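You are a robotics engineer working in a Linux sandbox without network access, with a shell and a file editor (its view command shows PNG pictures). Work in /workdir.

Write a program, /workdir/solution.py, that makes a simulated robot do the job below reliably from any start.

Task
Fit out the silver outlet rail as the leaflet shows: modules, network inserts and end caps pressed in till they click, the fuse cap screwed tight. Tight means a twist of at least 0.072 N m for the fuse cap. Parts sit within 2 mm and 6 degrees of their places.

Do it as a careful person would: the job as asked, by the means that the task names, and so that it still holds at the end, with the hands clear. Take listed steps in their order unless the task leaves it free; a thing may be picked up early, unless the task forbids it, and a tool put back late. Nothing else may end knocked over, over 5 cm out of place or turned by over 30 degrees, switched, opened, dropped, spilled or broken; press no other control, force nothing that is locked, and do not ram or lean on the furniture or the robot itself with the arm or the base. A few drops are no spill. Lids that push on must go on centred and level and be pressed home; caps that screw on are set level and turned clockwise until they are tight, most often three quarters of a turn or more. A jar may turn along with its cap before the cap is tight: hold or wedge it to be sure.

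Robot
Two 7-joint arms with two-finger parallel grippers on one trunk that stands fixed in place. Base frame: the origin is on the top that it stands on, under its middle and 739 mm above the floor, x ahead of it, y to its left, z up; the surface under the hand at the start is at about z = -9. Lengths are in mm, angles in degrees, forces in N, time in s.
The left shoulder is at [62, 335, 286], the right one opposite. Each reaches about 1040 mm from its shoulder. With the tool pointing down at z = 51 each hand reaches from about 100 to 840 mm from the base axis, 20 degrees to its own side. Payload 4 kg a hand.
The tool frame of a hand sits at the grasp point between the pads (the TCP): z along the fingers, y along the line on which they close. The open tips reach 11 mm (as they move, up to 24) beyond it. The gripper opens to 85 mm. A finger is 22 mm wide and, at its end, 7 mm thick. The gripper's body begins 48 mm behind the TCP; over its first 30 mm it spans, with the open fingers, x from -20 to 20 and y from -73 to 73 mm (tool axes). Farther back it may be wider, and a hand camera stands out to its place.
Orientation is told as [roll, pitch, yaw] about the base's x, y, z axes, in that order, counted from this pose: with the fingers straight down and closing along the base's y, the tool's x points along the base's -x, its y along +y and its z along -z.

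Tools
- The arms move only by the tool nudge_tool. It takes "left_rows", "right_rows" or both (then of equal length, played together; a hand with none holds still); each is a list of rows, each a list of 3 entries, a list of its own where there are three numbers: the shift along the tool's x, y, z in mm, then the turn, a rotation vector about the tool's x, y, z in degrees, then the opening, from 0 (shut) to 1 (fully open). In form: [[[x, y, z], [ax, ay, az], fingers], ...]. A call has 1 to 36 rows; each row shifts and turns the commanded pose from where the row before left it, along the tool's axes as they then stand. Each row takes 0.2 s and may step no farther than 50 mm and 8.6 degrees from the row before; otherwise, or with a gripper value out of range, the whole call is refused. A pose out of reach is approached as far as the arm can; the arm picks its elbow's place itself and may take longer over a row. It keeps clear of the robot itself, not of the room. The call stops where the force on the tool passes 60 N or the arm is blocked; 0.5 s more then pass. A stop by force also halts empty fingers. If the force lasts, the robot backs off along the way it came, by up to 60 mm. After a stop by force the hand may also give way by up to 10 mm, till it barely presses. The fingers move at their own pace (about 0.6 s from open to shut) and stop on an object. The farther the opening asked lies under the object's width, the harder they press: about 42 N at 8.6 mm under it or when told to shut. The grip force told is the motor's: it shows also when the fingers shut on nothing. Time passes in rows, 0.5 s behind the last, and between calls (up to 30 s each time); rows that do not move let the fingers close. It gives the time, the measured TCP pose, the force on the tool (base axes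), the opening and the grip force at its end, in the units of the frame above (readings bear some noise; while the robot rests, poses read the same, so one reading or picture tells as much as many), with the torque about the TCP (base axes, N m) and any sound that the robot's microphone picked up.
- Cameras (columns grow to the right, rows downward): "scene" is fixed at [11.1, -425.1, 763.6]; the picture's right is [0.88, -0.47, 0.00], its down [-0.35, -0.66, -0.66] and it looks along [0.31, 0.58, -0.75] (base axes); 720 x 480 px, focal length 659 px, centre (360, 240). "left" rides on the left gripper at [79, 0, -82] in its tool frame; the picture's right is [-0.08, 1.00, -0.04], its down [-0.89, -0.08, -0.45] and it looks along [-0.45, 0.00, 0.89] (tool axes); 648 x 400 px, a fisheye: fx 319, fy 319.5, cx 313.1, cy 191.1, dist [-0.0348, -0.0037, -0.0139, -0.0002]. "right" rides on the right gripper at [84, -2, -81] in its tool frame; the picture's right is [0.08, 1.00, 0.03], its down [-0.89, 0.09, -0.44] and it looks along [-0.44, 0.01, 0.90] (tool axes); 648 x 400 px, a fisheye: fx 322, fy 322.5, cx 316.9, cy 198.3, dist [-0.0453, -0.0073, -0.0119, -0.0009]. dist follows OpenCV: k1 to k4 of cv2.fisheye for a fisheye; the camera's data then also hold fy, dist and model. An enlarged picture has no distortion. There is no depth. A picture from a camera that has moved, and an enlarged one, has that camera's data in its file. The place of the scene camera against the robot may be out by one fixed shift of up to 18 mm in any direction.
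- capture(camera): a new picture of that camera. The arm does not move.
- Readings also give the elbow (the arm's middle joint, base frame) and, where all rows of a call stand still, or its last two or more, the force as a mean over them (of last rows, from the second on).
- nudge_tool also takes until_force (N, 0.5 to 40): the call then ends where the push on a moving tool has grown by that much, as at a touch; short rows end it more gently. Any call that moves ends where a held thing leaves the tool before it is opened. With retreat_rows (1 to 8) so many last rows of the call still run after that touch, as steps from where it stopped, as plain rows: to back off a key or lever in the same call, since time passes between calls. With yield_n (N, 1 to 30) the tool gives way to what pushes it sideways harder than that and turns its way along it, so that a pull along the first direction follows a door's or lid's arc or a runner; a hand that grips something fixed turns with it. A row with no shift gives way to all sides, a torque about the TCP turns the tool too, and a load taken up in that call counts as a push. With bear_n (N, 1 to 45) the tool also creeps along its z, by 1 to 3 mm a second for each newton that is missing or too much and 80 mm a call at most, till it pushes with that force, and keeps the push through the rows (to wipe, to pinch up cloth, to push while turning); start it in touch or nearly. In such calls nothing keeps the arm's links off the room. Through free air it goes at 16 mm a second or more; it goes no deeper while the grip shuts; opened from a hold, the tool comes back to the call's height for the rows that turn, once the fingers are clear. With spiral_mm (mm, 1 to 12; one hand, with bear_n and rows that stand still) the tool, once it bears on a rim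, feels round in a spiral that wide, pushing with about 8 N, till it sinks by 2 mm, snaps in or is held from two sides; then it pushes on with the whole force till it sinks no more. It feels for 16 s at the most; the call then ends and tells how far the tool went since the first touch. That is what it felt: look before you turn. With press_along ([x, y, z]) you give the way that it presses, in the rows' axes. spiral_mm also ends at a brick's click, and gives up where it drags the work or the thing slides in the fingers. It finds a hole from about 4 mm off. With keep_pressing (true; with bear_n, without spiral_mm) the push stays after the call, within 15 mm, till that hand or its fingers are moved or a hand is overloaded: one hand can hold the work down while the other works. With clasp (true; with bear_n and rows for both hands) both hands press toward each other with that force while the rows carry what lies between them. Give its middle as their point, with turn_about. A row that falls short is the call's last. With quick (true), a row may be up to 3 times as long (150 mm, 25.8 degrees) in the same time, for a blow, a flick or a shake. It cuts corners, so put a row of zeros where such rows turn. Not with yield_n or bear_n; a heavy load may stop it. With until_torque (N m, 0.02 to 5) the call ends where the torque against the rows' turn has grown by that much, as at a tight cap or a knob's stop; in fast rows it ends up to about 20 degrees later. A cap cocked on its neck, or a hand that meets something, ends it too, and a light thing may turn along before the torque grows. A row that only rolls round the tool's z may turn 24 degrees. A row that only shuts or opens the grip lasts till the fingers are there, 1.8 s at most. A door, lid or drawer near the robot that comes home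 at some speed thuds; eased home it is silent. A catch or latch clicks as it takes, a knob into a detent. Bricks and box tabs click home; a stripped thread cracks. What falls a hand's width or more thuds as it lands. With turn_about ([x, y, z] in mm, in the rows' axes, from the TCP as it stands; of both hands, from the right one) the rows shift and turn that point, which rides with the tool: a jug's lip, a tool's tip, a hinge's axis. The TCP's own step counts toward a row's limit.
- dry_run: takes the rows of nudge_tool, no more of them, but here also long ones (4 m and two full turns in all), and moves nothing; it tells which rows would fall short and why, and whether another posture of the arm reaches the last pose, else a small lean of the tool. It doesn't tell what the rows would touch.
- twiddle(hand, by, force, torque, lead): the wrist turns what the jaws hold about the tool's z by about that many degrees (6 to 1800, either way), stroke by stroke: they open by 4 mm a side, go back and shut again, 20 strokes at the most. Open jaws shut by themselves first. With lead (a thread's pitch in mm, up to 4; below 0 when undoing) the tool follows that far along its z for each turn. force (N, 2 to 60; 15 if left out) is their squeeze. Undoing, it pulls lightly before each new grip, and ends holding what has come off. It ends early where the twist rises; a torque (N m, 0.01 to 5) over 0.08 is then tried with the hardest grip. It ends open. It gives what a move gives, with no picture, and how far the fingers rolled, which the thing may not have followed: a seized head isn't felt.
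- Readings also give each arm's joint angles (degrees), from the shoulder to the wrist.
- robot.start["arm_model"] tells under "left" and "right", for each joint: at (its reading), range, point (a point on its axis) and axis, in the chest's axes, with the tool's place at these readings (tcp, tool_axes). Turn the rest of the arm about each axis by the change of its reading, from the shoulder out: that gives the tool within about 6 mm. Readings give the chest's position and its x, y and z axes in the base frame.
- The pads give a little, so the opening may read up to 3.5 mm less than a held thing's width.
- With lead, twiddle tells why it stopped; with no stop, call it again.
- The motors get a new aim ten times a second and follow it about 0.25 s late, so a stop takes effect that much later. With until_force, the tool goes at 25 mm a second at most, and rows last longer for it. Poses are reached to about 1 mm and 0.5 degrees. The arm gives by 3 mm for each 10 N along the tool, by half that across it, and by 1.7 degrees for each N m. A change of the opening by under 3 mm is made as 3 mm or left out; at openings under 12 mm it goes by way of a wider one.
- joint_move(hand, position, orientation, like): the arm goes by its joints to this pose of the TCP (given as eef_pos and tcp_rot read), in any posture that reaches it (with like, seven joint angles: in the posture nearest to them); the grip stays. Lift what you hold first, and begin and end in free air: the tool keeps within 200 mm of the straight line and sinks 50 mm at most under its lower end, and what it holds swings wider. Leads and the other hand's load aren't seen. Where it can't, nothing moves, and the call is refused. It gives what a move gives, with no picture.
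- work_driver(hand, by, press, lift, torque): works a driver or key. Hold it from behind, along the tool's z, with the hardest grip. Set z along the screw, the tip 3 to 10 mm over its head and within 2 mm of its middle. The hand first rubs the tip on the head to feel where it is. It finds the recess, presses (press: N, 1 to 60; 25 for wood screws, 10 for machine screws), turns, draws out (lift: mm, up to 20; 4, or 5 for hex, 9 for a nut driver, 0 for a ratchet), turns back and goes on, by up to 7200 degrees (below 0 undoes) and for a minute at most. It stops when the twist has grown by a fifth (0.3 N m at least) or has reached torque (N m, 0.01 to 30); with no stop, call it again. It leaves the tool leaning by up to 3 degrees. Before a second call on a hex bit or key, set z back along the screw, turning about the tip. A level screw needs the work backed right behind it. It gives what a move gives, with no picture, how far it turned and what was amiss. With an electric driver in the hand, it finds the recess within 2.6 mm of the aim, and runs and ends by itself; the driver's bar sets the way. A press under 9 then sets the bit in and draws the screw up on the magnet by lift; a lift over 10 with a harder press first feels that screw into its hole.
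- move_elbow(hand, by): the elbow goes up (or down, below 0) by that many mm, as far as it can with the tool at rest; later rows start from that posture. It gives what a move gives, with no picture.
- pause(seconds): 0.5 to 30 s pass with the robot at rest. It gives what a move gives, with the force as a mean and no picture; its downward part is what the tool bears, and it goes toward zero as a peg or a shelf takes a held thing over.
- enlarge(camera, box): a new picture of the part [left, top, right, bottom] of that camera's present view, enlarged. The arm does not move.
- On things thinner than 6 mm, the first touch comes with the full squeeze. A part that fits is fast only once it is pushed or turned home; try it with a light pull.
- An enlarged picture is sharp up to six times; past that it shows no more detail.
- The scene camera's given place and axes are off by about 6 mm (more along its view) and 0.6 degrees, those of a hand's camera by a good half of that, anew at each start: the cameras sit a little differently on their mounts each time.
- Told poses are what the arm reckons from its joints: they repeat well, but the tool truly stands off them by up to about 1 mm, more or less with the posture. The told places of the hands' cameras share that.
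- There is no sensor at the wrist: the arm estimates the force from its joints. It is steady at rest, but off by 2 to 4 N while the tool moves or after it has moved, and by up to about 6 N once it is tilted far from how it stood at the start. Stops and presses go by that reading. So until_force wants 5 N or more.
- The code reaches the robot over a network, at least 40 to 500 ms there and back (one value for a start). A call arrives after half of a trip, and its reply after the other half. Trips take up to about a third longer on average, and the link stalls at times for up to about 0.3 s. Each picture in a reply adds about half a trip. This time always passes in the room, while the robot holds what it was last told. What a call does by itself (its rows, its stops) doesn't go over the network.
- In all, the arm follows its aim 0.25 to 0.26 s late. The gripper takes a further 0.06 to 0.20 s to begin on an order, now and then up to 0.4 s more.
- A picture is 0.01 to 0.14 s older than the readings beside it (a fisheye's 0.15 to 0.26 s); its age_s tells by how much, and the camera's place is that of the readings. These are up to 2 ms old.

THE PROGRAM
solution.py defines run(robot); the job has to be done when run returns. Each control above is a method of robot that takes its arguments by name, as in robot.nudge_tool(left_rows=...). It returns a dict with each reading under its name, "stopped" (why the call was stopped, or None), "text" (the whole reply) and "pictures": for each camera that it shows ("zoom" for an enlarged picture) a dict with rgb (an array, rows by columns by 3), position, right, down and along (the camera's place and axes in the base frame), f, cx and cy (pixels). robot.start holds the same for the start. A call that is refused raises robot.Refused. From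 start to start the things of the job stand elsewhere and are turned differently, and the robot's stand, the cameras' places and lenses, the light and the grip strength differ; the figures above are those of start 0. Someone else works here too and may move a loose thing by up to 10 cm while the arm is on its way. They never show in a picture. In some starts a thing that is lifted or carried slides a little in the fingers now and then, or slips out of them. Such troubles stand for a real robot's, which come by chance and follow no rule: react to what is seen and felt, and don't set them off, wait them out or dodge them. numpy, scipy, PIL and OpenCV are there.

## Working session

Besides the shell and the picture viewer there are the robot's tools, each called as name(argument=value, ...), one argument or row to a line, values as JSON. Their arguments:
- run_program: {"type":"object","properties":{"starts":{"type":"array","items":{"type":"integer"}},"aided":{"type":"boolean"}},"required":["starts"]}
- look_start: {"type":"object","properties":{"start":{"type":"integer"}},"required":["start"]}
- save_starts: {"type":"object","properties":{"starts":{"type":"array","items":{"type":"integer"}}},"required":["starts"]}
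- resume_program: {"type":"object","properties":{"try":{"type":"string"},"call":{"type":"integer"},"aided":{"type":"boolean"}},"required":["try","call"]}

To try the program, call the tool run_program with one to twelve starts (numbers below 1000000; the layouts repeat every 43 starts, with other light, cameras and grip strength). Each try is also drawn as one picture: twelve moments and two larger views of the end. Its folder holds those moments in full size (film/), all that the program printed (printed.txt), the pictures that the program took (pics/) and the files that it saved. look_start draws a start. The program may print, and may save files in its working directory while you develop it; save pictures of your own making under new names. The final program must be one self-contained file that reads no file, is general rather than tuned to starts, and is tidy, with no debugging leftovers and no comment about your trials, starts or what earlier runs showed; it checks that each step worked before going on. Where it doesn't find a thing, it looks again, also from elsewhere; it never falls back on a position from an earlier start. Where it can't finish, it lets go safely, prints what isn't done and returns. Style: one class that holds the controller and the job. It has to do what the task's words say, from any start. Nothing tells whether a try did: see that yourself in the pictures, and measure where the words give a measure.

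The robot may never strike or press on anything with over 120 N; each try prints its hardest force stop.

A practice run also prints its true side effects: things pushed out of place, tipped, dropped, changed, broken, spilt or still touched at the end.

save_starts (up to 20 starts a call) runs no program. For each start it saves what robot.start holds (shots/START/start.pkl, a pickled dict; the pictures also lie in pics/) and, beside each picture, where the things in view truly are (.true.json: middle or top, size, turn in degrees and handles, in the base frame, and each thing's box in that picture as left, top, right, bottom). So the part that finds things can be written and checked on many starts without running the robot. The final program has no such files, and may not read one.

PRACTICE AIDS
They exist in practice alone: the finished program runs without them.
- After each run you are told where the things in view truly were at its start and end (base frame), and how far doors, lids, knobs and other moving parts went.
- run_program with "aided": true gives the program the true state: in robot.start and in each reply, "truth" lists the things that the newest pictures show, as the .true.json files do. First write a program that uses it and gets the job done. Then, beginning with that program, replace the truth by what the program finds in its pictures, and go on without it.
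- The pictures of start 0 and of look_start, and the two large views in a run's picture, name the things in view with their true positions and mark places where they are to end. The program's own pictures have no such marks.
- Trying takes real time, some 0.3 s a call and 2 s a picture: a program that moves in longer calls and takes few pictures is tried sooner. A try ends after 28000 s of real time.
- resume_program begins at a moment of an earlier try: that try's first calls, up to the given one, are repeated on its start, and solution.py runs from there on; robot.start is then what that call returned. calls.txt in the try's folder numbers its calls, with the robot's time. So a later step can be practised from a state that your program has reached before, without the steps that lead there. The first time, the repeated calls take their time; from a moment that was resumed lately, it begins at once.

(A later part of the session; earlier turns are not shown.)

```bash
cd /workdir; cat src/m_controller.py src/o_planning.py
```

```text
class Setback(Exception):
    """A step did not work out."""


class Refusal(Setback):
    """The robot would not take a command."""


class RailFitter:
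    def __init__(self, robot):
        self.robot, self.state = robot, robot.start
        self.random = np.random.default_rng(0)
        self.asked = dict.fromkeys(MIRROR, WIDEST)
        self.load = {hand: [] for hand in MIRROR}
        self.room, self.attainable, self.ceiling = [], {}, 100.0
        self.berths, self.parked = {}, set()
        self.refused = {hand: np.zeros((0, 7)) for hand in MIRROR}
        self.mounts = {camera: np.eye(4) for camera in ('scene', 'left', 'right')}
        self.brackets = {hand: inverse(self.tool(hand)) @ make_view(robot.start['pictures'][hand]).told
                         for hand in MIRROR}
        self.greys = {}
        self.board = self.rail = self.bare_rail = self.scale = None
        self.seats, self.parts = [], []
        self.doubted, self.shunned, self.memo = [], [], {}
        self.clicked = False

    # ----- The controller -----

    def tool(self, hand):
        axes = Rotation.from_euler('xyz', self.state[f'{hand}_tcp_rot'], degrees=True).as_matrix() @ DOWN
        return frame(self.state[f'{hand}_eef_pos'], axes)

    def joints(self, hand):
        return np.array(self.state[f'{hand}_joint angles'], float)

    def opening(self, hand):
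        return self.state[f'{hand}_opening']

    def force(self, hand):
        return np.array(self.state[f'{hand}_contact_force'], float)

    def arm(self, hand):
        return arm_boxes(hand, self.joints(hand), self.opening(hand))

    def carried(self, hand):
        return gripper_boxes(self.opening(hand)) + self.load[hand]

    def hands(self):
        """The hands, the one that is at work first."""
        return sorted(MIRROR, key=lambda hand: hand in self.parked)

    def command(self, control, **arguments):
        """Calls a control and takes note of what it tells. Gives the reason why it stopped early, if it did."""
        try:
            self.state = {**self.state, **getattr(self.robot, control)(**arguments)}
        except self.robot.Refused as refusal:
            raise Refusal(f'{control} was refused: {refusal}') from refusal
        text = self.state['text']
        self.clicked |= bool(re.search('heard.*(snap|click)', text))
        for hand in MIRROR:
            if control != 'move_elbow' and re.search(f'{hand} (forearm|upper arm) leant', text):
                self.command('move_elbow', hand=hand, by=-40)
                raise Setback(f'the {hand} arm touched something')
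            if self.load[hand] and self.opening(hand) < self.asked[hand] + 2:
                self.load[hand] = []
                raise Setback('it slipped out of the fingers')
        return self.state['stopped']

    def play(self, hand, rows, **options):
        """Sends rows of a shift and a turn each. Tells why the robot stopped early, if it did."""
        rows = [[list(map(float, shift)), list(map(float, spin)), float(self.asked[hand] / WIDEST)]
                for shift, spin in rows]
        for first in range(0, len(rows), 36):
            if self.command('nudge_tool', **{f'{hand}_rows': rows[first:first + 36]}, **options):
                break
        return self.state['stopped']

    def steer(self, hand, poses, step=35.0, **options):
        """Moves the tool in straight lines through poses."""
        here, rows = self.tool(hand), []
        for pose in poses:
            for ahead in poses_between(here, pose, step, 8.0):
                change, here = inverse(here) @ ahead, ahead
                rows.append((change[:3, 3], turn_of(change[:3, :3])))
        return self.play(hand, rows, **options)

    def stay(self, hand, rows=1, **options):
        return self.play(hand, [(np.zeros(3), np.zeros(3))] * rows, **options)

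    def set_fingers(self, hand, opening):
        self.asked[hand] = float(np.clip(opening, 0, WIDEST))
        self.stay(hand)

    def move(self, hand, poses, step=35.0):
        """A move that is meant to go through."""
        stopped = self.steer(hand, poses, step)
        for _ in range(4):
            if max(apart(self.tool(hand), poses[-1])) > 2.5 and (not stopped or 'left the tool' in stopped):
                stopped = self.steer(hand, poses[-1:], step)
        if max(apart(self.tool(hand), poses[-1])) > 4.5:
            raise Setback(f'the {hand} hand did not arrive: {stopped}')

    def feel(self, hand, pose, step=5.0):
        """Moves to a pose unless something is touched on the way. Tells how far short it ends."""
        self.steer(hand, [pose], step, until_force=9)
        return apart(self.tool(hand), pose)[0]

    def settle(self, hand, pose, point):
        """Makes up the last mm or so by which a point that rides with the tool is off to the side."""
        for _ in range(3):
            error = (apply(pose, point) - apply(self.tool(hand), point)) * [1, 1, 0]
            if np.linalg.norm(error) > 0.7:
                self.steer(hand, [shifted(self.tool(hand), error - 0.3 * unit(error))] * 2)

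    def sink(self, hand, height, step=2.0):
        """Goes straight down to a height unless something is touched on the way. Tells how far short it ends."""
        return self.feel(hand, shifted(self.tool(hand), Z * (height - self.tool(hand)[2, 3])), step)

    def bear(self, hand, force, **options):
        """Pushes straight down."""
        self.stay(hand, 7, bear_n=force, press_along=(-self.tool(hand)[2, :3]).tolist(), **options)

    def relax(self, hand):
        """Takes back the push that the arm's give has stored."""
        if np.linalg.norm(self.force(hand)) > 8:
            self.play(hand, [(self.force(hand) @ self.tool(hand)[:3, :3] * GIVE / 2, np.zeros(3))] * 2)

    def raised(self, pose, carried):
        """The pose lifted as far as needed to pass over everything on the board."""
        return shifted(pose, Z * max(0.0, self.ceiling - lowest(placed(carried, pose))))

    def withdraw(self, hand):
        here = self.tool(hand)
        rise = (self.raised(here, self.carried(hand)) - here)[2, 3]
        if rise > 1:
            self.move(hand, [shifted(here, way_up(here) * rise)], 15)

    def route(self, start, end, carried):
        """The straight way over everything on the board, from above one pose to above another."""
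        above = self.raised(start, carried)
        return [above] + [self.raised(pose, carried) for pose in poses_between(above, end, 58, 12.5)]

    def gauge(self, hand, obstacles, carried, caution, fence=AHEAD):
        """A function that tells the leeway of postures. An arm that stands too close may draw away."""
        def spare(joints):
            return leeway(hand, joints, obstacles, carried, fence) - caution * FORESIGHT

        start = self.joints(hand)[None]
        owed = np.minimum(spare(start), 0) - 3
        return lambda joints: spare(joints) - np.minimum(owed + cdist(joints[:, :6], start[:, :6], 'chebyshev') / 2, 0)

    def strain(self, hand, joints):
        """How far postures lie from the present one and from an arm's natural bends."""
        return np.abs(joints - self.joints(hand)) @ JOINT_COST / 500 + (joints[..., [1, 5]] < 0).sum(-1)

    def postures(self, hand, poses, carried):
        """The postures in which an arm can go through poses while the other is parked, the handiest first."""
        obstacles = self.room + arm_boxes(OTHER[hand], self.berths[OTHER[hand]][0], WIDEST)
        joints = postures_for(hand, poses[0])
        joints, room = track(hand, joints[self.attainable[hand](joints)], poses, self.gauge(hand, obstacles, carried, 1))
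        return joints[np.argsort(self.strain(hand, joints) - room.clip(0, 40) / 150)]

    def travel(self, hand, poses):
        """Goes through free air to above the first pose, in a posture that also suits the later ones."""
        self.park(OTHER[hand])
        self.parked.discard(hand)
        carried = self.carried(hand)
        for caution in (0.6, 0, 0, 0, 0):
            route = [self.tool(hand)] + self.route(self.tool(hand), poses[0], carried)
            spare = self.gauge(hand, self.room + self.arm(OTHER[hand]), carried, caution)
            if len(track(hand, self.joints(hand)[None], route + poses, spare)[0]):
                return self.move(hand, route[1:])
            self.swing(hand, self.postures(hand, route[-1:] + poses, carried))
        raise Setback(f'the {hand} arm does not get there')

    def swing(self, hand, goals):
        """Moves by the joints toward one of some postures, for as long as the arm keeps to the plan.

        A hand that holds something stays low and near the straight way.
        """
        def is_free(joints):
            return (spare(joints) >= 0).all(1) & (cdist(joints[:, :6], self.refused[hand][:, :6]) > 10).all(1)

        if len(goals) == 0:
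            raise Setback(f'the {hand} arm cannot reach there')
        self.withdraw(hand)
        ends = np.array([self.tool(hand)[:3, 3], arm_chain(hand, goals[:1])[2][0, :3, 3]])
        fence = box(ends.min(0) - 90, ends.max(0) + 110) if self.load[hand] else AHEAD
        floor = box([-900, -1200, -50], [1200, 1200, self.ceiling])
        spare = self.gauge(hand, self.room + self.arm(OTHER[hand]) + [floor], self.carried(hand), 0.6, fence)
        handy = goals[self.strain(hand, goals) < self.strain(hand, goals[0]) + 0.6][:6]
        way = find_way(self.joints(hand), handy, is_free, self.random, 80) or find_way(
            self.joints(hand), goals, is_free, self.random, 400)
        if not way:
            raise Setback(f'the {hand} arm finds no way')
        with contextlib.suppress(Refusal):
            for a, b in itertools.pairwise(way):
                for joints in np.linspace(a, b, int(np.abs(b - a)[:6].max() / 45) + 2)[1:]:
                    self.assume(hand, joints)
                    if np.abs(self.joints(hand) - joints)[:4].max() > 12 and abs(joints[1]) > 15:
                        return

    def assume(self, hand, joints, halvings=2):
        """Goes to a posture, by halves if the whole way is refused."""
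        pose = arm_chain(hand, joints[None])[2][0]
        angles = Rotation.from_matrix(pose[:3, :3] @ DOWN).as_euler('xyz', degrees=True)
        try:
            stopped = self.command('joint_move', hand=hand, position=pose[:3, 3].tolist(),
                                   orientation=angles.tolist(), like=joints.tolist())
        except Refusal:
            if not halvings:
                beyond = self.joints(hand) + 12 * unit((joints - self.joints(hand)) * (np.arange(7) < 6))
                self.refused[hand] = np.vstack([self.refused[hand], beyond])
                raise
            for stage in ((self.joints(hand) + joints) / 2, joints):
                self.assume(hand, stage, halvings - 1)
        else:
            if stopped:
                raise Setback(f'the {hand} arm was stopped: {stopped}')

    def go_to_any(self, hand, poses):
        """Goes to the first of some poses that the arm can get to."""
        reachable = (pose for pose in poses if len(self.postures(hand, [pose], self.carried(hand))))
        for pose in itertools.islice(reachable, 4):
            with contextlib.suppress(Setback):
                return self.travel(hand, [pose])
        raise Setback(f'the {hand} arm cannot get there')

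    def find_berths(self, hand):
        """Postures in which an arm is off the board and out of the other's way, the best first."""
        joints = self.random.uniform([-165, -80, -165, 50, 0, 30, 0], [165, 80, 165, 130, 0, 100, 0], (20000, 7))
        tools = arm_chain(hand, joints)[2]
        joints = joints[self.attainable[hand](joints) & (tools[:, 2, 2] < -0.75) & (tools[:, 2, 3] > self.ceiling + 70)]
        joints = joints[(leeway(hand, joints, self.room, gripper_boxes(WIDEST)) > [35, 200, 0, 0, 0, 60]).all(1)]
        work = [box([-300, -190, 0], [300, 200, 700], self.board), box([0, 0, 0], [500, -400, 700] * MIRROR[hand])]
        distance = leeway(hand, joints, work, gripper_boxes(WIDEST))[:, 0]
        bends = np.abs(joints - [0, 30, -40, 100, 0, 70, 0]) @ JOINT_COST + 400 * (joints[:, 1] < 0)
        return joints[np.argsort(bends - 1.5 * np.minimum(distance, 130))[:12]]

    def park(self, hand):
        """Takes an arm off to its side of the bench."""
        for _ in range(6):
            if hand in self.parked:
                return
            self.swing(hand, self.berths[hand])
            if np.abs(self.berths[hand] - self.joints(hand))[:, [1, 3, 5]].max(1).min() < 8:
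                self.parked.add(hand)
        raise Setback(f'the {hand} arm does not get out of the way')
    # ----- Planning -----

    def pick_costs(self, part, start, hold):
        """For each place of a hold, what it costs to take a part that lies so, and the opening to come with."""
        key = start.tobytes(), id(hold)
        if key not in self.memo:
            tool, shifts = start @ frame(axes=hold.axes), hold.places @ start[:3, :3].T
            things, extras = self.things(part) + self.room, np.array([15, 9, 5.5])
            costs = np.array([tightness(room_for(tool, shifts, [hold.width, hold.width + extra], things)) + 8 / extra
                              for extra in extras])
            self.memo[key] = hold.costs + costs.min(0), hold.width + extras[costs.argmin(0)]
        return self.memo[key]

    def leave_costs(self, part, end, hold, seat):
        """For each place of a hold, what it costs to leave a part so, and whether the hold can press it home."""
        tool, shifts = end @ frame(axes=hold.axes), hold.places @ end[:3, :3].T
        things, openings = self.things(part) + self.room, [hold.width - 2, hold.width + LETTING_GO]
        home = tightness(room_for(tool, shifts, openings, things))
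        if not seat:
            return home, np.zeros(len(home), bool)
        firm = (hold.levers < 2.5) & (hold.areas > (0 if part.shape.round else 120)) & (tool[2, 2] < -0.98)
        home = np.where(firm, home, np.inf)
        short = 1 + tightness(room_for(tool, shifts + Z * (seat.stand - 1.5), openings, things))
        return np.minimum(home, short) + 6 * max(0.0, -tool[2, 0] - 0.55), home < short

    def reaches(self, hand, axes, point):
        """Whether an arm can come down to about a point with the tool's axes so."""
        key = hand, np.int32(np.round(axes * 20)).tobytes(), np.int32(point).tobytes()
        if key not in self.memo:
            tool = frame(point + 10 * Z - 28 * axes[:, 2], axes)
            self.memo[key] = len(self.postures(hand, descent(tool, 55), gripper_boxes(20))) > 0
        return self.memo[key]

    def rehearse(self, part, start, plan):
        """Adds to a plan the poses that its arm has to be ready for, and the cost of the arm's trouble."""
        take, leave, bare = start @ plan.grip, plan.end @ plan.grip, gripper_boxes(plan.opening)
        coming = [self.raised(pose, bare) for pose in approach(take)[:2]] + [take]
        going = self.route(take, descent(leave)[0], bare + placed(part.shape.boxes, inverse(plan.grip))) + [leave]
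        plan.poses = coming + going
        joints = self.postures(plan.hand, plan.poses, bare)
        if len(joints) > 1:
            plan.cost += self.strain(plan.hand, joints[0]) + 2 / len(joints) + len(going) / 40
            return
        plan.poses = coming
        joints, later = (self.postures(plan.hand, poses, bare) for poses in (coming, going[-2:]))
        trouble = self.strain(plan.hand, joints)[:, None] + cdist(joints * JOINT_COST, later * JOINT_COST) / 100
        plan.cost += 1 + trouble.min(initial=np.inf) + sum(1.5 / max(len(some), 1) for some in (joints, later))

    def plan_carry(self, part, start, ends, seat, limit):
        """The best way to take a part from one pose to one of some others, if any costs less than a limit."""
        options = [(lean_cost(start[:3, :3] @ hold.axes), hold) for hold in part.holds]
        options = [(cost + lean_cost(end[:3, :3] @ hold.axes), hold, end)
                   for cost, hold in options if cost < np.inf for end in ends]
        best = None
        for cost, hold, end in sorted((option for option in options if option[0] < limit),
                                      key=lambda option: option[0] + apart(start, option[2])[1] / 400):
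            if cost + 1.5 > limit or not spread_out(hold):
                continue
            taking, openings = self.pick_costs(part, start, hold)
            hands = [hand for hand in self.hands() if cost + taking.min() + 0.5 < limit and all(
                self.reaches(hand, pose[:3, :3] @ hold.axes, apply(pose, part.shape.middle)) for pose in (start, end))]
            if not hands:
                continue
            leaving, presses = self.leave_costs(part, end, hold, seat)
            index = np.argmin(taking + leaving)
            for hand in hands:
                misgivings = sum(0.7 * (hand == failed.hand) + (hold is failed.hold) for failed in part.failures)
                plan = Record(cost=cost + taking[index] + leaving[index] + 0.4 * (hand in self.parked) + misgivings,
                              hand=hand, hold=hold, grip=frame(hold.places[index], hold.axes), opening=openings[index],
                              end=end, seat=seat, presses=presses[index])
                if plan.cost + 0.5 < limit:
                    self.rehearse(part, start, plan)
                    if plan.cost < limit:
                        best, limit = plan, plan.cost - 0.25
        return best

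    def free_spots(self, part, toward):
        """Places where a part could be set down, on level ground in the open, best on the board and near a point."""
        inner, outer = ([box([-270 - rim, -130 - rim, -9], [270 + rim, 130 + rim, 9])] for rim in (-38, 45))
        grid = np.mgrid[-420:301:15, -240:181:15, 0:1].reshape(3, -1).T
        points = apply(self.board, grid[(distance_to(inner, grid) < 0) | (distance_to(outer, grid) > 0)] * self.scale)
        points[:, 2] = self.ground(points)
        openness = distance_to(self.things(part)[1:] + self.room[1:] + self.shunned, points + Z * 8)
        merit = np.minimum(openness, 100) - np.linalg.norm(points - toward, axis=1) / 6 + 4 * points[:, 2]
        spots = []
        for index in np.argsort(-merit):
            if openness[index] > part.shape.radius + 14 and points[index, 0] > 130 and all(
                    np.linalg.norm(points[index] - spot) > 90 for spot in spots):
                spots.append(points[index])
        return spots[:6]

    def plan_gain(self, part, start, seat, spots, limit):
        """A way to take a part to its seat, or else to set it down a quarter turn nearer to upright."""
        plan = self.plan_carry(part, start, equivalents(part.shape, self.rail @ frame(seat.place)), seat, limit)
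        for spot in spots if quarters_off(start) else ():
            ends = [end for rest in rests_at(part.shape, spot, quarters_off(start) - 1) for end in rest]
            plan = plan or self.plan_carry(part, start, ends, None, limit)
        return plan

    def plan_shift(self, part, seat, spots, limit):
        """A way to set a part down as it lies but in the open, where it can be got on with if it has a seat."""
        for spot in spots:
            rests = rests_at(part.shape, spot, quarters_off(part.pose))
            for ends in sorted(rests, key=lambda ends: min(apart(end, part.pose)[1] for end in ends)):
                plan = self.plan_carry(part, part.pose, ends, None, limit)
                if plan and (not seat or self.plan_gain(part, plan.end, seat, [spot], limit - 0.5)):
                    return plan
        return None

    def next_carry(self, part, seat):
        """What to carry next, and how: the part toward its seat, the part to a better place, or a neighbour away.

        Several easy carries are better than one awkward one.
        """
        self.memo = {}
        spots = self.free_spots(part, (part.pose[:3, 3] + apply(self.rail, seat.place)) / 2)
        for limit in LIMITS + part.shifts + 0.5 * len(part.failures):
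            plan = self.plan_gain(part, part.pose, seat, spots, limit)
            if plan:
                return part, plan
            plan = self.plan_shift(part, seat, spots, limit)
            if plan:
                part.shifts += 1
                return part, plan
        loose = [other for other in self.parts if other.known and not other.seat and other is not part]
        for other in sorted(loose, key=lambda other: apart(other.pose, part.pose)[0]):
            if apart(other.pose, part.pose)[0] < 100:
                away = [spot for spot in self.free_spots(other, self.board[:3, 3])
                        if np.linalg.norm(spot - part.pose[:3, 3]) > 110]
                plan = self.plan_shift(other, None, away, LIMITS[-1])
                if plan:
                    return other, plan
        part.known = False
        raise Setback('no hand can take it')
```

```bash
cd /workdir; cat src/n_looking.py src/p_handling.py src/q_job.py
```

```text
    # ----- What is where -----

    def pose_of(self, part):
        return self.rail @ frame(part.seat.place) if part.seat else part.pose

    def things(self, but=None):
        """The boxes of the board, the rail and every part whose place is known."""
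        boxes = placed(enlarged(board_boxes(), self.scale), self.board) + placed(self.bare_rail.boxes, self.rail)
        for part in self.parts:
            if part is not but and (part.seat or part.known):
                boxes += placed(part.shape.boxes, self.pose_of(part))
        return boxes

    def ground(self, points):
        """The height of the board or the bench under some points, with the step between them eased."""
        inner = placed(enlarged([box([-255, -115, -500], [255, 115, 500])], self.scale), self.board)
        return self.board[2, 3] - BOARD_THICKNESS * self.scale * np.clip(distance_to(inner, points) / 30, 0, 1)

    def furnish(self, leaflet, half_width):
        """Sets out what the arms have to keep clear of."""
        self.room = fixtures(shifted(self.board, -BOARD_THICKNESS * self.scale * Z))
        self.room.append(box([-half_width, -10, -120], [half_width, 305, 3], leaflet))
        self.attainable = {hand: elbow_range(hand, self.joints(hand), self.room) for hand in MIRROR}
        self.berths = self.berths or {hand: self.find_berths(hand) for hand in MIRROR}

    # ----- Looking -----

    def view_of(self, picture, camera):
        blind = [piece for hand in MIRROR for piece in self.arm(hand)[:7 if hand == camera else None]]
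        view = make_view(picture, camera, blind)
        view.pose = view.told @ self.mounts[camera]
        return view

    def photo(self, hand, target, radius):
        """An enlarged picture of what lies within a radius of a point."""
        whole = make_view(self.robot.start['pictures'][hand])
        whole.pose = self.tool(hand) @ self.brackets[hand] @ self.mounts[hand]
        rim = np.column_stack([disc(2 * radius), np.zeros(24)]) @ align(Z, whole.pose[:3, 3] - target).T
        pixels, size = project(whole, target + rim), np.array(whole.rgb.shape[1::-1])
        side = int(np.clip(np.ptp(pixels, axis=0).mean(), 70, 310))
        corner = np.clip(pixels.mean(0) - side / 2, 0, size - side).astype(int)
        reply = self.robot.enlarge(camera=hand, box=[*corner.tolist(), *(corner + side).tolist()])
        view = self.view_of(reply['pictures']['zoom'], hand)
        points = apply(self.board, np.mgrid[-255:256:15, -30:121:15, 0:1].reshape(3, -1).T * self.scale)
        points = points[in_sight(view, points)]
        if len(points) > 150:
            samples = sample(smoothed(view, 2), project(view, points)[None])
            self.greys[hand] = (np.exp(np.median(samples, (0, 1))) - 40) * BOARD_TINT
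        view.grey = self.greys.get(hand, view.grey)
        return view

    def viewpoint(self, hand, target, distance, yaw, tilt):
        """The tool pose that has a point in the free part of the camera's view."""
        axes = tool_axes(yaw, tilt)
        pose = frame(target - axes @ (self.brackets[hand][:3, 3] + distance * unit(Z - X / 3.5)), axes)
        return self.raised(pose, self.carried(hand))

    def look_from(self, hand, target, distance, yaw, tilt, radius, latitude=180):
        """A picture of a point, taken as nearly as the arm allows with that yaw and tilt."""
        changes = itertools.product(range(-latitude, latitude + 1, 20), (0, -15, 15, -30, 30), (1, 0.85, 1.2))
        changes = sorted((change for change in changes if abs(change[1]) < latitude / 2),
                         key=lambda change: abs(change[0]) + 3 * abs(change[1]) + 200 * abs(change[2] - 1))
        self.go_to_any(hand, (self.viewpoint(hand, target, distance * farther, yaw + around, tilt + lean)
                              for around, lean, farther in changes))
        return self.photo(hand, target, radius)

    def look_at(self, target, distance, angles, radius, latitude=180):
        """A picture of a point by either hand, from one of some yaws and tilts: a list of one, or of none."""
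        for hand, (yaw, tilt) in itertools.product(self.hands(), angles):
            with contextlib.suppress(Setback):
                return [self.look_from(hand, target, distance, yaw, tilt, radius, latitude)]
        return []

    def tour(self, hand):
        """Pictures of the board and the rail from several sides."""
        side, facing, views = -MIRROR[hand][1], heading(self.board[:3, 1]), []
        stations = [([side * 175, 20, 0], 340, 60, -5), ([side * 110, -75, 30], 170, 75, 40),
                    ([side * 10, 60, 0], 340, 120, 0), ([side * 20, -75, 30], 190, 175, -20),
                    ([side * 175, 70, 0], 340, 190, 0), ([side * 90, -75, 30], 170, 265, 0)]
        for aim, distance, yaw, tilt in stations:
            with contextlib.suppress(Setback):
                views.append(self.look_from(hand, apply(self.board, aim), distance, facing + side * yaw, tilt,
                                            distance / 2))
        return views

    def first_sight(self):
        """Finds the board roughly, before anything moves. Gives the views that it took."""
        pictures = self.robot.start['pictures']
        for _ in range(3):
            views = [self.view_of(picture, camera) for camera, picture in pictures.items()]
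            guesses = [guess for view in views for guess in board_guesses(view)]
            score, self.board, self.scale, _ = find_board(views, guesses)
            if score > 0.42:
                return views
            for hand in MIRROR:
                self.move(hand, [shifted(self.tool(hand), [-20, 50, 0] * MIRROR[hand])])
            pictures = {camera: self.robot.capture(camera=camera)['pictures'][camera] for camera in pictures}
        raise Setback('the board is not to be seen')

    def survey(self):
        """Measures the board, the rail and the cameras' mounts, reads the leaflet and finds the parts."""
        first = self.first_sight()
        self.furnish(self.board @ frame([0, 145, 0], turn(X * 60)), 320)
        self.ceiling = self.board[2, 3] + 70
        views = self.tour('right') + self.tour('left')
        guesses = [(self.board @ frame(X * shift), self.scale) for shift in range(-45, 46, 15)]
        _, self.board, scale, mounts = find_board(first + views, guesses)
        for view in views:
            view.pose = view.told @ mounts[view.camera]
        ways_round = [self.board @ frame(RAIL_ON_BOARD * scale) @ yawed(yaw) for yaw in (0, 180)]
        rail = max(ways_round, key=lambda pose: edge_match(scaled(rail_shape(), scale), pose, views, 2)[0])
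        self.rail, self.scale, finer = calibrate(rail_shape(), rail, scale, views, [4, 3, 2, 1.5, 1, 1, 0.7, 0.7], 6)
        self.mounts, self.bare_rail = {**mounts, **finer}, scaled(rail_shape(), self.scale)
        if judge(self.bare_rail, self.rail, views).edges < 0.4:
            raise Setback('the rail is not to be seen')
        self.board[2, 3] = self.rail[2, 3]
        self.ceiling = self.rail[2, 3] + 60 * self.scale + 8
        self.seats = seats_for(self.read_leaflet(views), self.scale)
        for seat in self.seats:
            shape = scaled(part_shape(seat.kind), self.scale)
            self.parts.append(Record(kind=seat.kind, shape=shape, holds=holds_of(seat.kind, shape), pose=self.board,
                                     known=False, certain=False, seat=None, failures=[], shifts=0))
        self.spot(views, apply(self.board, [[x, y, 0] for x in (-350, 320) for y in (-130, 190)]), 60)

    def read_leaflet(self, views):
        """Finds the leaflet and tells the order of modules that it shows."""
        facing = heading(self.board[:3, 1])
        _, leaflet = find_leaflet(self.overviews(views), self.board, self.things()[2:])
        for aside, radius in ((0, 110), (40, 170), (-40, 170), (180, 170)):
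            fresh = self.look_at(apply(leaflet, PLAN_ON_LEAFLET), 300, [(facing + aside, -15)], radius)
            views += fresh
            score, leaflet = find_leaflet(self.overviews(views), self.board, self.things()[2:])
            clarity, order = read_order(fresh[0], leaflet) if fresh else (0, None)
            if score > 0.4 and clarity > 0.55:
                self.furnish(leaflet, 222)
                return order
        raise Setback('the leaflet cannot be read')

    def overviews(self, views):
        return [view for view in views if view.pose[2, 3] > self.board[2, 3] + 235] or views

    def spot(self, views, corners, margin, poses_of=lying_poses):
        """Finds, around some points, those parts whose places are not known. Dark ones come last."""
        for dark in (False, True):
            sought = [part for part in self.parts if not (part.seat or part.known) and (part.kind in DARK) == dark]
            if not sought or not views:
                continue
            area = make_area(self.overviews(views), corners, margin, 2, self.things()[2:] * (poses_of is lying_poses))
            area.grid[..., 2] = self.ground(area.grid)
            for part in sought:
                found = sightings(part.shape, poses_of(part.shape), views, area, self.things() + self.room[-1:])
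                if found:
                    gaps = [differing(part.shape, other.pose, found[0].pose) for other in found]
                    rivals = [other.weight for other, (way, angle) in zip(found, gaps) if way < 20 and angle > 30]
                    part.pose, part.known = found[0].pose, True
                    part.certain = found[0].weight - max(rivals, default=0) > 60

    def look_for(self, part):
        """Looks for a part around where it was last, then all over the bench."""
        part.known = False
        aims = [[x, y, 0] for y in (60, -170) for x in (0, -220, 200, -400)]
        last = apply(part.pose, part.shape.middle) * [1, 1, 0] + self.board[2, 3] * Z
        for aim in [last] + sorted(apply(self.board, aims), key=lambda aim: np.linalg.norm(aim - last)):
            views = []
            for around, tilt in ((0, 25), (40, -8)):
                yaw = heading(-self.tool(self.hands()[0])[:3, 0]) + around
                views += self.look_at(aim, 300, [(yaw, tilt)], 160)
            self.drop_stale(views)
            for poses_of, margin in ((lying_poses, 210), (tumbled_poses, 170)):
                self.spot(views, [aim], margin, poses_of)
                if part.known:
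                    return
        raise Setback('it is nowhere to be seen')

    def drop_stale(self, views):
        """Forgets the places of loose parts that fresh views do not show there."""
        for part in self.parts:
            if part.known and not part.seat:
                others, points = self.things(part), apply(part.pose, part.shape.spots)
                showing = [view for view in views if in_sight(view, points, others).mean() > 0.7]
                part.known = not showing or self.resight(part, showing).credible

    def resight(self, part, views):
        """A loose part as fresh views show it, if it is about where it was."""
        fits = [fit_pose(part.shape, pose, views, [5, 3, 2, 1.5, 1], [2, 2, 0.4, 1.5, 1.5, 4], screens=self.things(part))
                for pose in look_alikes(part.shape, part.pose)]
        return max(fits, key=lambda fit: fit.weight + 8 * (fit is fits[0]))

    def examine(self, part):
        """Looks at a part from both of its ends, to tell which way it lies."""
        middle, views = apply(part.pose, part.shape.middle), []
        yaw = heading(part.pose[:3, 2 if abs(part.pose[2, 2]) < 0.7 else 0])
        for toward in (yaw, yaw + 180):
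            angles = sorted([(toward, -27), (toward + 180, 52)],
                            key=lambda pair: apart(frame(axes=tool_axes(*pair)), self.tool(self.hands()[0]))[1])
            views += self.look_at(middle, 210, angles, 55, 40)
        sighting = self.resight(part, views)
        part.certain = True
        if sighting.credible:
            part.pose = sighting.pose

    def refit_rail(self, views, screens=()):
        """Follows the rail, which lies loose, by what is fitted in it and what shows of it."""
        shape = joined(self.bare_rail, [(part.shape, part.seat.place) for part in self.parts
                                        if part.seat and part.seat.done])
        holders = placed(enlarged(board_boxes()[2:], self.scale), self.board)
        loose = [piece for part in self.parts if part.known and not part.seat
                 for piece in placed(part.shape.boxes, part.pose)]
        screens, fits = [*screens, *holders, *loose], []
        for reaches, spread in (([2, 1.5, 1, 0.7], 1), ([9, 7, 5, 3, 2, 1.5, 1, 0.7], 5)):
            fits.append(fit_pose(shape, self.rail, views, reaches, [spread, spread, 0.01, 0.01, 0.01, spread / 3],
                                 screens=screens))
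        best = max(fits, key=lambda fit: fit.edges)
        if best.edges > 0.3:
            self.board, self.rail = best.pose @ inverse(self.rail) @ self.board, best.pose
        return best.edges > 0.3

    def grip_seen(self, hand, part, grip, view):
        """The tool's pose in the frame of the part that it holds, which may have slid or turned in the fingers."""
        def fitted(pose):
            return fit_pose(part.shape, pose, [view], [4, 3, 2, 1.5, 1, 0.7, 0.7], [2, 0.7, 2, 0.7, 5, 0.7], tool[:3, :3])

        tool = self.tool(hand)
        fits = [fitted(pose) for pose in look_alikes(part.shape, tool @ inverse(grip))[:2]]
        if max(fit.edges for fit in fits) < 0.6:
            pads = apply(tool, Z * (tip_reach(self.opening(hand)) - 5))
            fits += [fitted(moved(tool @ inverse(grip), np.append(-Z * slide, tool[:3, 1] * swing), pads))
                     for swing in (0, -10, 10, -22, 22, -35, 35) for slide in (0, 5)]
        best = max(fits, key=lambda fit: fit.weight + 10 * (fit is fits[0]))
        return inverse(best.pose) @ tool if best.edges > 0.3 else grip
    # ----- Handling -----

    def pick(self, part, plan):
        """Takes a part up, after a last look at it from just above."""
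        hand = plan.hand
        self.park(OTHER[hand])
        self.asked[hand] = plan.opening
        self.travel(hand, descent(part.pose @ plan.grip))
        sighting = self.resight(part, [self.photo(hand, apply(part.pose, part.shape.middle), 60)])
        if sighting.credible:
            part.pose, turned = sighting.pose, apart(part.pose, sighting.pose)[1]
            if turned > 25:
                raise Setback('it lies another way round')
        elif not any(apart(part.pose, pose)[0] < 4 for pose in self.doubted):
            part.known = False
            self.doubted.append(part.pose)
            raise Setback('it is not where it was')
        above, tool = descent(part.pose @ plan.grip)
        self.move(hand, [above])
        part.known = False
        if self.feel(hand, tool) > 2.5:
            raise Setback('something is in the way of the fingers')
        self.set_fingers(hand, plan.hold.width - 12 if plan.hold.width > 25 else 0)
        if not -5 < self.opening(hand) - plan.hold.width < 3:
            raise Setback('the fingers did not close on it')
        self.load[hand] = placed(part.shape.boxes, inverse(plan.grip))
        self.move(hand, [shifted(tool, way_up(tool) * 10), above], 15)

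    def check_grip(self, part, plan, view):
        """Brings a plan up to date with how its part sits in the hand."""
        before, plan.grip = plan.grip, self.grip_seen(plan.hand, part, plan.grip, view)
        self.load[plan.hand] = placed(part.shape.boxes, inverse(plan.grip))
        if apart(before, plan.grip)[1] > 10 and lean_cost((plan.end @ plan.grip)[:3, :3]) == np.inf:
            raise Setback('it sits in the fingers the wrong way')

    def let_go(self, hand, width):
        """Opens the fingers just enough and draws them up and clear."""
        self.load[hand] = []
        self.relax(hand)
        self.set_fingers(hand, width + LETTING_GO)
        self.withdraw(hand)

    def set_down(self, part, plan):
        """Stands a held part on the board or the bench."""
        hand = plan.hand
        self.travel(hand, descent(plan.end @ plan.grip))
        view = self.photo(hand, apply(self.tool(hand) @ inverse(plan.grip), part.shape.middle), 45)
        self.check_grip(part, plan, view)
        self.move(hand, descent(plan.end @ plan.grip)[:1])
        if self.feel(hand, shifted(plan.end @ plan.grip, -2 * Z)) > 6:
            self.shunned.append(box([-25] * 3, [25] * 3, plan.end))
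            raise Setback('the place to set it down is taken')
        self.let_go(hand, plan.hold.width)
        part.pose, part.known, part.certain = plan.end, True, True

    def put_away(self, part, plan):
        """Sets a held part down wherever it can be, when what was planned for it fell through."""
        hand, things = plan.hand, self.things(part) + self.room
        part.pose = self.tool(hand) @ inverse(plan.grip)
        rests = (rest for rests in self.free_rests(part, part.pose[:3, 3]) for rest in rests
                 if lean_cost((rest @ plan.grip)[:3, :3]) < np.inf
                 and room_for(rest @ plan.grip, np.zeros((1, 3)), [plan.hold.width + LETTING_GO], things)[0] > 0
                 and len(self.postures(hand, descent(rest @ plan.grip), gripper_boxes(plan.opening))))
        for plan.end in itertools.islice(rests, 0, 40, 8):
            if self.load[hand]:
                with contextlib.suppress(Setback):
                    self.withdraw(hand)
                    self.set_down(part, plan)

    def line_up(self, part, plan):
        """Sees how a part sits in the hand over its seat. Gives the tool's pose that has it home."""
        hand, seated = plan.hand, inverse(self.rail) @ plan.end
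        for _ in range(3):
            self.travel(hand, [shifted(plan.end @ plan.grip, Z * lift) for lift in (40, plan.seat.stand)])
            before, held = plan.end @ plan.grip, self.tool(hand) @ inverse(plan.grip)
            view = self.photo(hand, (apply(held, part.shape.middle) + apply(plan.end, Z * plan.seat.entry)) / 2, 62)
            self.check_grip(part, plan, view)
            self.refit_rail([view], placed([(middle, half + 2) for middle, half in self.load[hand]], self.tool(hand)))
            plan.end = self.rail @ seated
            if max(apart(before, plan.end @ plan.grip)) < 5:
                break
        return plan.end @ plan.grip

    def set_in(self, part, plan):
        """Sets a held part into its seat, and presses it home if the hold allows."""
        hand, seat = plan.hand, plan.seat
        for _ in range(3):
            home = self.line_up(part, plan)
            lifts = np.arange(0, seat.entry, 0.5)
            gaps = room_for(home, np.outer(lifts, Z), [plan.hold.width - 2], self.things(part) + self.room)
            lowest_lift = lifts[gaps > 0.4].min(initial=seat.entry)
            if lowest_lift > seat.stand + 1:
                raise Setback('it has shifted too far in the fingers')
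            self.move(hand, [shifted(home, Z * (self.tool(hand) - home)[2, 3])])
            mouth = shifted(home, Z * (seat.entry + 3))
            if self.sink(hand, mouth[2, 3], 5) < 2:
                self.settle(hand, mouth, inverse(plan.grip)[:3, 3])
                self.sink(hand, home[2, 3] + lowest_lift)
            if abs((self.tool(hand) - home)[2, 3] - seat.entry) < 3:
                self.bear(hand, 8, spiral_mm=3)
            if (self.tool(hand) - home)[2, 3] < seat.entry - 4:
                seat.done = plan.presses and lowest_lift == 0 and not part.shape.round and self.click(hand)
                part.seat = seat
                return self.let_go(hand, plan.hold.width)
            self.withdraw(hand)
        raise Setback('it does not go in')

    def click(self, hand):
        """Presses down harder and harder until a click is heard."""
        for force in (18, 32, 45):
            self.bear(hand, force)
            if self.heard_click():
                return True
        self.play(hand, [(-1.2 * self.tool(hand)[2, :3], np.zeros(3))] * 2)
        return self.heard_click()

    def carry(self, part, plan):
        """Takes a part where the plan says. Whatever happens, the hand ends empty and clear."""
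        hand = plan.hand
        try:
            self.pick(part, plan)
            if plan.seat:
                self.set_in(part, plan)
            else:
                self.set_down(part, plan)
        except Setback:
            self.failures.append((hand, id(plan.hold)))
            if self.load[hand]:
                self.put_away(part, plan)
            if not part.known and not part.seat:
                part.pose = self.tool(hand) @ inverse(plan.grip)
            if self.asked[hand] < plan.hold.width:
                self.let_go(hand, max(plan.hold.width, self.opening(hand)))
            self.withdraw(hand)
            raise

    def come_over(self, part, tools, opening, roll=0):
        """Brings a hand over the first of some tool poses that it can reach and roll on from. Gives both."""
        things = self.things(part) + self.room
        for tool in tools:
            way = descent(tool, 30) + [tool @ yawed(roll)]
            for hand in self.hands() if room_for(tool, np.zeros((1, 3)), [opening], things)[0] > 1.5 else ():
                if len(self.postures(hand, way, gripper_boxes(opening))) > 1:
                    with contextlib.suppress(Setback):
                        self.park(OTHER[hand])
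                        self.set_fingers(hand, opening)
                        self.travel(hand, way)
                        return hand, tool
        raise Setback('no hand gets to its seat')

    def press_home(self, part):
        """Presses a part that stands in its seat with the fingertips, either side of its face."""
        top = self.pose_of(part) @ frame(Z * (MODULE_HEIGHT * self.scale if part.kind in PITCHES
                                               else 2 * part.shape.middle[2]))
        opening = 0 if part.kind == 'insert' else 33 * self.scale
        tools = [top @ frame(X * aside, tool_axes(yaw, tilt))
                 @ frame([np.sign(tilt) * PAD_WIDTH / 2, 0, -tip_reach(opening)])
                 for tilt in (0, 10, -10, 20, -20, 30, -30, 40) for yaw in range(0, 360, 180 if opening else 90)
                 for aside in (0, -3, 3)]
        here = self.tool(self.hands()[0])
        hand, tool = self.come_over(part, sorted(tools, key=lambda tool: 20 * angle_between(tool[:3, 2], -Z)
                                                 + round(apart(tool, here)[1])), opening)
        self.settle(hand, tool, Z * tip_reach(opening))
        self.sink(hand, tool[2, 3] - 3, 4)
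        if (self.tool(hand) - tool)[2, 3] < part.seat.entry - 2.5:
            part.seat.done = self.heard_click() or self.click(hand) or abs(self.tool(hand) - tool)[2, 3] < 1.5
        self.relax(hand)
        self.withdraw(hand)

    def screw_tight(self, part):
        """Turns the fuse cap clockwise, a quarter of a turn at a time, until the twist rises."""
        width = 2 * part.shape.boxes[1][1][0]
        knob = apply(self.pose_of(part), Z * (11.7 * self.scale + 5.5 + tip_reach(width)))
        yaw = heading(-self.tool(self.hands()[0])[:3, 0])
        tools = [frame(knob, tool_axes(yaw + around)) for around in (0, 60, -60, 120, -120, 180)]
        hand, tool = self.come_over(part, tools, width + 10, 105)
        for _ in range(20 if self.feel(hand, tool) < 2 else 0):
            self.settle(hand, tool, Z * tip_reach(width))
            self.command('twiddle', hand=hand, by=90, force=25, torque=0.1, lead=1.5)
            if 'twist' in self.state['text']:
                part.seat.done = True
                break
            self.move(hand, [tool])
        self.withdraw(hand)
    # ----- The job -----

    def advance(self, seat):
        """Takes the next step toward having a seat's part home."""
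        part = next((part for part in self.parts if part.seat is seat), None)
        if part and part.shape.round:
            return self.screw_tight(part)
        if part:
            return self.press_home(part)
        place = self.rail @ frame(seat.place)
        part = min((part for part in self.parts if part.kind == seat.kind and not part.seat),
                   key=lambda part: (not part.known, apart(part.pose, place)[0]))
        if not part.known:
            self.look_for(part)
        if not part.certain:
            self.examine(part)
        if part.known:
            self.carry(*self.next_carry(part, seat))

    def fit_out(self):
        self.survey()
        for seat in self.seats:
            for _ in range(6):
                if not seat.done:
                    try:
                        self.advance(seat)
                    except Setback as setback:
                        print(f'{seat.kind}: {setback}')
        for hand in MIRROR:
            self.park(hand)


def run(robot):
    RailFitter(robot).fit_out()
```

```bash
cd /workdir; cat t_plan.py fake.py trace.py ed.py build.py
```

```text
from fake import *
from t_true import kind_of
ORDER=['black','grey','white','white','red','green','yellow','teal']
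def world(n):
    f=Fake(n); b=RailFitter(f); _,b.board,s=true_room(n); b.scale=s; b.ceiling=b.board[2,3]+60*s+8
    T=lib_show.load(n); L=[t for t in T+lib_show.load(n%43) if 'leaflet' in t['name']][0]
    b.furnish(frame([*L['centre'][:2],b.board[2,3]],turn(Z*L['yaw']))@frame([0,-96,0],turn(X*58)),222)
    b.rail=b.board@frame(RAIL_ON_BOARD*s); b.bare_rail=scaled(rail_shape(),s); b.seats=seats_for(ORDER,s); rng=np.random.default_rng(n)
    for t in T:
        k=kind_of(t['name'])
        if k and not any(p.kind==k and np.linalg.norm(apply(p.pose,p.shape.middle)-t['centre'])<9 for p in b.parts):
            sh=scaled(part_shape(k),s); rest=resting_poses(sh); h=t['foot_top_z'][1]-t['foot_top_z'][0]
            r=rest[0] if t['tilt']<30 else rest[3] if t['tilt']>150 else min(rest[1:2 if sh.round else 3],key=lambda r:abs(highest(placed(sh.boxes,r))-h))
            p=yawed(t['yaw'])@r; p=shifted(p,(t['centre']-apply(p,sh.middle))*[1,1,0]); p=shifted(p,Z*(b.board[2,3] if t['tilt']%90 not in(0,84) or t['foot_top_z'][0]>b.board[2,3]-3 else b.board[2,3]-6*s))
            b.parts.append(Record(kind=k,shape=sh,holds=holds_of(k,sh),pose=p,known=True,certain=True,failures=[],shifts=0,seat=None))
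    return f,b
def tilt(T): return int(round(np.degrees(np.arcsin(T[2,0]))))
if __name__=='__main__':
  for n in map(int,sys.argv[1:]):
    f,b=world(n); out=[]; t00=time.time()
    for seat in b.seats:
        for it in range(7):
            c=[p for p in b.parts if p.kind==seat.kind and not p.seat]
            if not c: out.append(seat.kind+' none;'); break
            t0=time.time(); pl=None
            try:
                p,pl=b.next_carry(c[0],seat); dt=time.time()-t0; h=pl.hand
                i=np.argmin(np.linalg.norm(pl.hold.places-pl.grip[:3,3],axis=1))
                plain=pl.seat and abs(tilt(p.pose@pl.grip))<15 and pl.cost<5
                if not plain: out.append('%s %s'%(p.kind[:3],pl.hand[0])+' %d>%d a%d c%.0f%s'%(tilt(p.pose@pl.grip),tilt(pl.end@pl.grip),pl.hold.areas[i],pl.cost,'' if pl.seat else ' D%d'%quarters_off(pl.end))+(' %.0fs'%dt if dt>8 else '')+';')
                b.asked[h]=pl.opening; b.travel(h,pl.poses); b.move(h,approach(p.pose@pl.grip)[1:]); b.set_fingers(h,pl.hold.width); b.asked[h]=-9; f.hold=1
                b.load[h]=placed(p.shape.boxes,inverse(pl.grip)); k=len(f.calls); b.travel(h,descent(pl.end@pl.grip)); b.move(h,[pl.end@pl.grip])
                if 'j' in f.calls[k:]: out.append('J%d'%f.calls[k:].count('j'))
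            except Setback as e:
                out.append('FAIL %s %s%s;'%(seat.kind,e,' LOADED'*bool(pl and b.load[pl.hand]))); c[0].known=True
                if 'no hand' in str(e): c[0].seat=seat; break
                p.failures.append(pl); continue
            finally:
                f.hold=0
                if pl: b.load[h]=[]; b.asked[h]=pl.hold.width+6; b.withdraw(h)
            p.pose=pl.end
            if pl.seat: p.seat=seat; break
    print(n,'cpu %.0f t %.0f j %d|'%(time.time()-t00,f.t,f.calls.count('j')),*out,flush=True)
from dev import *
class Fake:
    class Refused(Exception): pass
    def __init__(s,n):
        s.start=start(n); s.q={h:np.array(s.start[h+'_joint angles']) for h in MIRROR}; s.op=dict.fromkeys(MIRROR,85.); s.t=0; s.hold=0; s.rng=np.random.default_rng(1); s.calls=[]
    def reply(s):
        r={'stopped':None,'text':'','time':s.t}
        for h in MIRROR:
            T=arm_chain(h,s.q[h][None])[2][0]
            r.update({h+'_eef_pos':T[:3,3].tolist(),h+'_tcp_rot':Rotation.from_matrix(T[:3,:3]@DOWN).as_euler('xyz',degrees=True).tolist(),h+'_joint angles':s.q[h].tolist(),h+'_opening':s.op[h],h+'_contact_force':[0,0,0]})
        return r
    def nudge_tool(s,left_rows=None,right_rows=None,**k):
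        h='left' if left_rows else 'right'; T=arm_chain(h,s.q[h][None])[2][0]
        for a,b,c in left_rows or right_rows:
            T=T@frame(a,turn(np.array(b))); s.q[h]=follow(h,s.q[h][None],T)[0][0]; s.op[h]=s.op[h] if s.hold else c*85; s.t+=.2
        s.calls.append('n'); return s.reply()
    def enlarge(s,camera,box): s.calls.append('P'); return {'pictures':{'zoom':s.start['pictures'][camera]}}
    def joint_move(s,hand,position,orientation,like):
        s.t+=1+abs(s.q[hand]-like).max()/20; like=np.array([like]); s.q[hand]=follow(hand,like+s.rng.normal(0,2,7),arm_chain(hand,like)[2][0])[0][0]; s.calls.append('j'); return s.reply()
def true_room(n):
    T=lib_show.load(n)+lib_show.load(n%43); B,s=true_board(T); L=[t for t in T if 'leaflet' in t['name']]
    room=fixtures(shifted(B,-6*s*Z))
    if L: room+=[box([-210,-5,0],[210,100,320],frame([*L[0]['centre'][:2],B[2,3]-6*s],turn(Z*L[0]['yaw']))@frame([0,-96,0],turn(X*-33)))]
    return room,B,s
import pickle,time,sys
np.set_printoptions(precision=2,suppress=True,linewidth=200)
LOG=open('log.txt','w',buffering=1)
import builtins,traceback
def log(*a): builtins.print(*a,file=LOG)
_command=RailFitter.command
CALLS=[0]
def command(self,control,**a):
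    h=a.get('hand') or ('left' if 'left_rows' in a else 'right' if 'right_rows' in a else getattr(self,'_h','left')); self._h=h
    f=sys._getframe(1); names=[]
    while f and len(names)<6:
        if f.f_code.co_name not in('play','steer','stay','<lambda>'): names.append(f.f_code.co_name)
        f=f.f_back
    CALLS[0]+=1
    opts={k:(len(v) if k.endswith('rows') else v) for k,v in a.items() if k not in('hand','position','orientation','like','press_along')}
    try: r=_command(self,control,**a)
    except Setback as e:
        log('#%d REFUSED'%CALLS[0],control,h,e,np.round(a.get('like',0)),self.joints(h).round()); raise
    l=self.state
    extra=[x.split("; the commanded")[0].replace("the force on the tool changed by as much as was asked","touch")[:200] for x in l['text'].split('\n') if not x.startswith(('time','left_','right_','chest','left joints','right joints','stops so far','hardest'))]
    log('#%d %.0fs'%(CALLS[0],l['time']),'<'.join(names[:2]),control[:5],h[0],*['%s=%s'%(k.replace('left_','').replace('right_',''),v) for k,v in opts.items()],l[h+'_eef_pos'],l[h+'_tcp_rot'],'F',l[h+'_contact_force'],'op',l[h+'_opening'],
        *(['q',self.joints(h).round().astype(int),'dq %.0f'%abs(self.joints(h)-a['like']).max()] if 'like' in a else []),*(['T',l[h+'_torque']] if control=='twiddle' or 'until_torque' in a else []),extra or '')
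    return r
RailFitter.command=command
def true_board(T):
    bd=[t for t in T if 'board' in t['name']][0]; s=bd['size'][0]/540
    return frame([*bd['centre'][:2],bd['foot_top_z'][0]+6*s],turn(Z*bd['yaw'])),s
def kind_of(name):
    if 'end cap' in name: return 'end cap'
    if 'insert' in name: return 'insert'
    if name=='fuse cap': return name
    if 'module' in name: return name.split()[0]
class Spy:
    def __init__(s,r): s.r=r; s.start=r.start; s.Refused=r.Refused; s.n=0; s.truth=[]
    def __getattr__(s,k):
        def call(**a):
            o=getattr(s.r,k)(**a); s.n+=1
            if k=='enlarge': s.truth=o.get('truth') or []
            return o
        return call
def tr(self,kind,c):
    T=[t for t in self.robot.truth if kind_of(t['name'])==kind or t['name']==kind]
    if not T: return ''
    t=min(T,key=lambda t:np.linalg.norm(t['centre']-c)); return 'err %s tilt %s yaw %s'%((c-t['centre']).round(1),t['tilt'],t['yaw'])
def wrap(name,after=None,before=None):
    f=getattr(RailFitter,name)
    def g(self,*a,**k):
        try: b=before(self,*a) if before else None
        except Exception as e: b=None; log('HOOK',name,repr(e))
        o=f(self,*a,**k)
        try:
            if after: after(self,o,b,*a)
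        except Exception as e: log('HOOK',name,repr(e))
        return o
    g.__code__=g.__code__.replace(co_name='play'); setattr(RailFitter,name,g)
_judge=judge; LAST=[]
def judge(*a,**k):
    o=_judge(*a,**k); LAST.append(o); del LAST[:-20]; return o
def js(n=4): return ' '.join('%.2f/%.2f/%d'%(j.edges,j.colours,j.weight) for j in LAST[:n])
clear=lambda *a:LAST.clear()
wrap('resight',lambda s,o,b,p,v:log('  @%d resight'%s.robot.n,p.kind,js(),'moved %.1f %.1f'%differing(p.shape,p.pose,o.pose),'tilt %.0f'%angle_between(Z,o.pose[:3,2]),tr(s,p.kind,apply(o.pose,p.shape.middle))),clear)
wrap('grip_seen',lambda s,o,b,h,p,g,v:log('  @%d grip'%s.robot.n,p.kind,js(2),len(LAST),'best %.2f'%max(j.edges for j in LAST),'d',(apply(inverse(o),p.shape.middle)-apply(inverse(g),p.shape.middle)).round(1),turn_of(o[:3,:3].T@g[:3,:3]).round(1),tr(s,p.kind,apply(s.tool(h)@inverse(o),p.shape.middle))),clear)
wrap('refit_rail',lambda s,o,b,*a:log('  @%d rail'%s.robot.n,js(2),'d',within(b,s.rail[:3,3]).round(1),'yaw %.2f'%heading(s.rail[:3,0]),tr(s,'outlet rail',apply(s.rail,Z*17*s.scale))),lambda s,*a:(clear(),s.rail.copy())[1])
wrap('next_carry',lambda s,o,b,*a:log('  plan %.0fs'%(time.process_time()-b),o[0].kind,o[1].hand,'seat' if o[1].seat else 'detour','press' if o[1].presses else '','w %.0f cost %.1f'%(o[1].hold.width,o[1].cost),'lean %.0f>%.0f'%tuple(angle_between((p@o[1].grip)[:3,2],-Z) for p in (o[0].pose,o[1].end)),'tilt %.0f>%.0f'%tuple(angle_between(p[:3,2],Z) for p in (o[0].pose,o[1].end))),lambda *a:time.process_time())
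wrap('line_up',lambda s,o,b,p,pl:log('  home',o[:3,3].round(1),'mouth %.1f'%(o[2,3]+pl.seat.entry)))
wrap('come_over',lambda s,o,b,*a:log('  home',o[1][:3,3].round(1)))
wrap('spot',lambda s,o,b,*a:log('  @%d spot %.0fs'%(s.robot.n,time.process_time()-b[1]),*['%s %s t%.0f%s;'%(p.kind,apply(p.pose,p.shape.middle).round().astype(int),angle_between(Z,p.pose[:3,2]),'' if p.certain else '?') if p.known else p.kind+' NONE;' for p in b[0]]),lambda s,*a:([p for p in s.parts if not(p.known or p.seat)],time.process_time()))
def snap(s,seat):
    log('== @%d'%s.robot.n,seat.kind)
    d={k:v for k,v in vars(s).items() if k not in('robot','attainable','state','parts','failures')}
    d['parts']=[Record(**{k:v for k,v in vars(p).items() if k not in('holds','shape')}) for p in s.parts]; d.pop('bare_rail')
    d['state']={k:v for k,v in s.state.items() if k not in('pictures','truth')}
    pickle.dump(cvt(d),open('s%04d.pkl'%s.robot.n,'wb'))
def cvt(d): return d
wrap('advance',None,snap)
VIEWS=[]
def keep(s,v,b,*a):
    VIEWS.append((s.robot.n,v.camera,v.told,v.pose,v.grey,v.blind,s.tool(v.camera),s.opening(v.camera),s.robot.truth)); pickle.dump(VIEWS,open('views.pkl','wb'))
wrap('photo',keep)
_print=print
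def print(*a): log('!!',*a)
def run(robot):
    try: RailFitter(Spy(robot)).fit_out()
    except BaseException as e: log('CRASH',traceback.format_exc(limit=-4)); builtins.print('CRASH',repr(e)[:100])
def sub(f,*pairs):
    p='/workdir/src/'+f if not f.startswith('/') else f; t=open(p).read()
    for a,b in zip(pairs[::2],pairs[1::2]):
        assert t.count(a)==1,(t.count(a),a); t=t.replace(a,b)
    open(p,'w').write(t)
def func(f,name,new):
    """replaces a whole def"""
    import re
    p='/workdir/src/'+f; L=open(p).read().split('\n')
    i=[k for k,l in enumerate(L) if re.match(r'\s*def %s\('%name,l)]; assert len(i)==1,(name,i); i=i[0]
    ind=len(L[i])-len(L[i].lstrip()); j=i+1
    while j<len(L) and (not L[j].strip() or len(L[j])-len(L[j].lstrip())>ind): j+=1
    while not L[j-1].strip(): j-=1
    new=new.strip('\n').split('\n') if new.strip() else []
    if not new:
        while j<len(L)-1 and not L[j].strip(): j+=1
    open(p,'w').write('\n'.join(L[:i]+new+L[j:]))
"""build.py [dev file ...]: concatenates src/*.py and dev add-ons into solution.py"""
import glob,sys
parts=[open(f).read().strip('\n') for f in sorted(glob.glob('src/*.py'))]
text=''
for p in parts: text+=(('\n\n' if p.startswith('    ') else '\n\n\n') if text else '')+p
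text+='\n'
for f in sys.argv[1:]: text+='\n\n'+open(f).read()
open('solution.py','w').write(text); compile(text,'solution.py','exec'); print(text.count('\n'),'lines')
```

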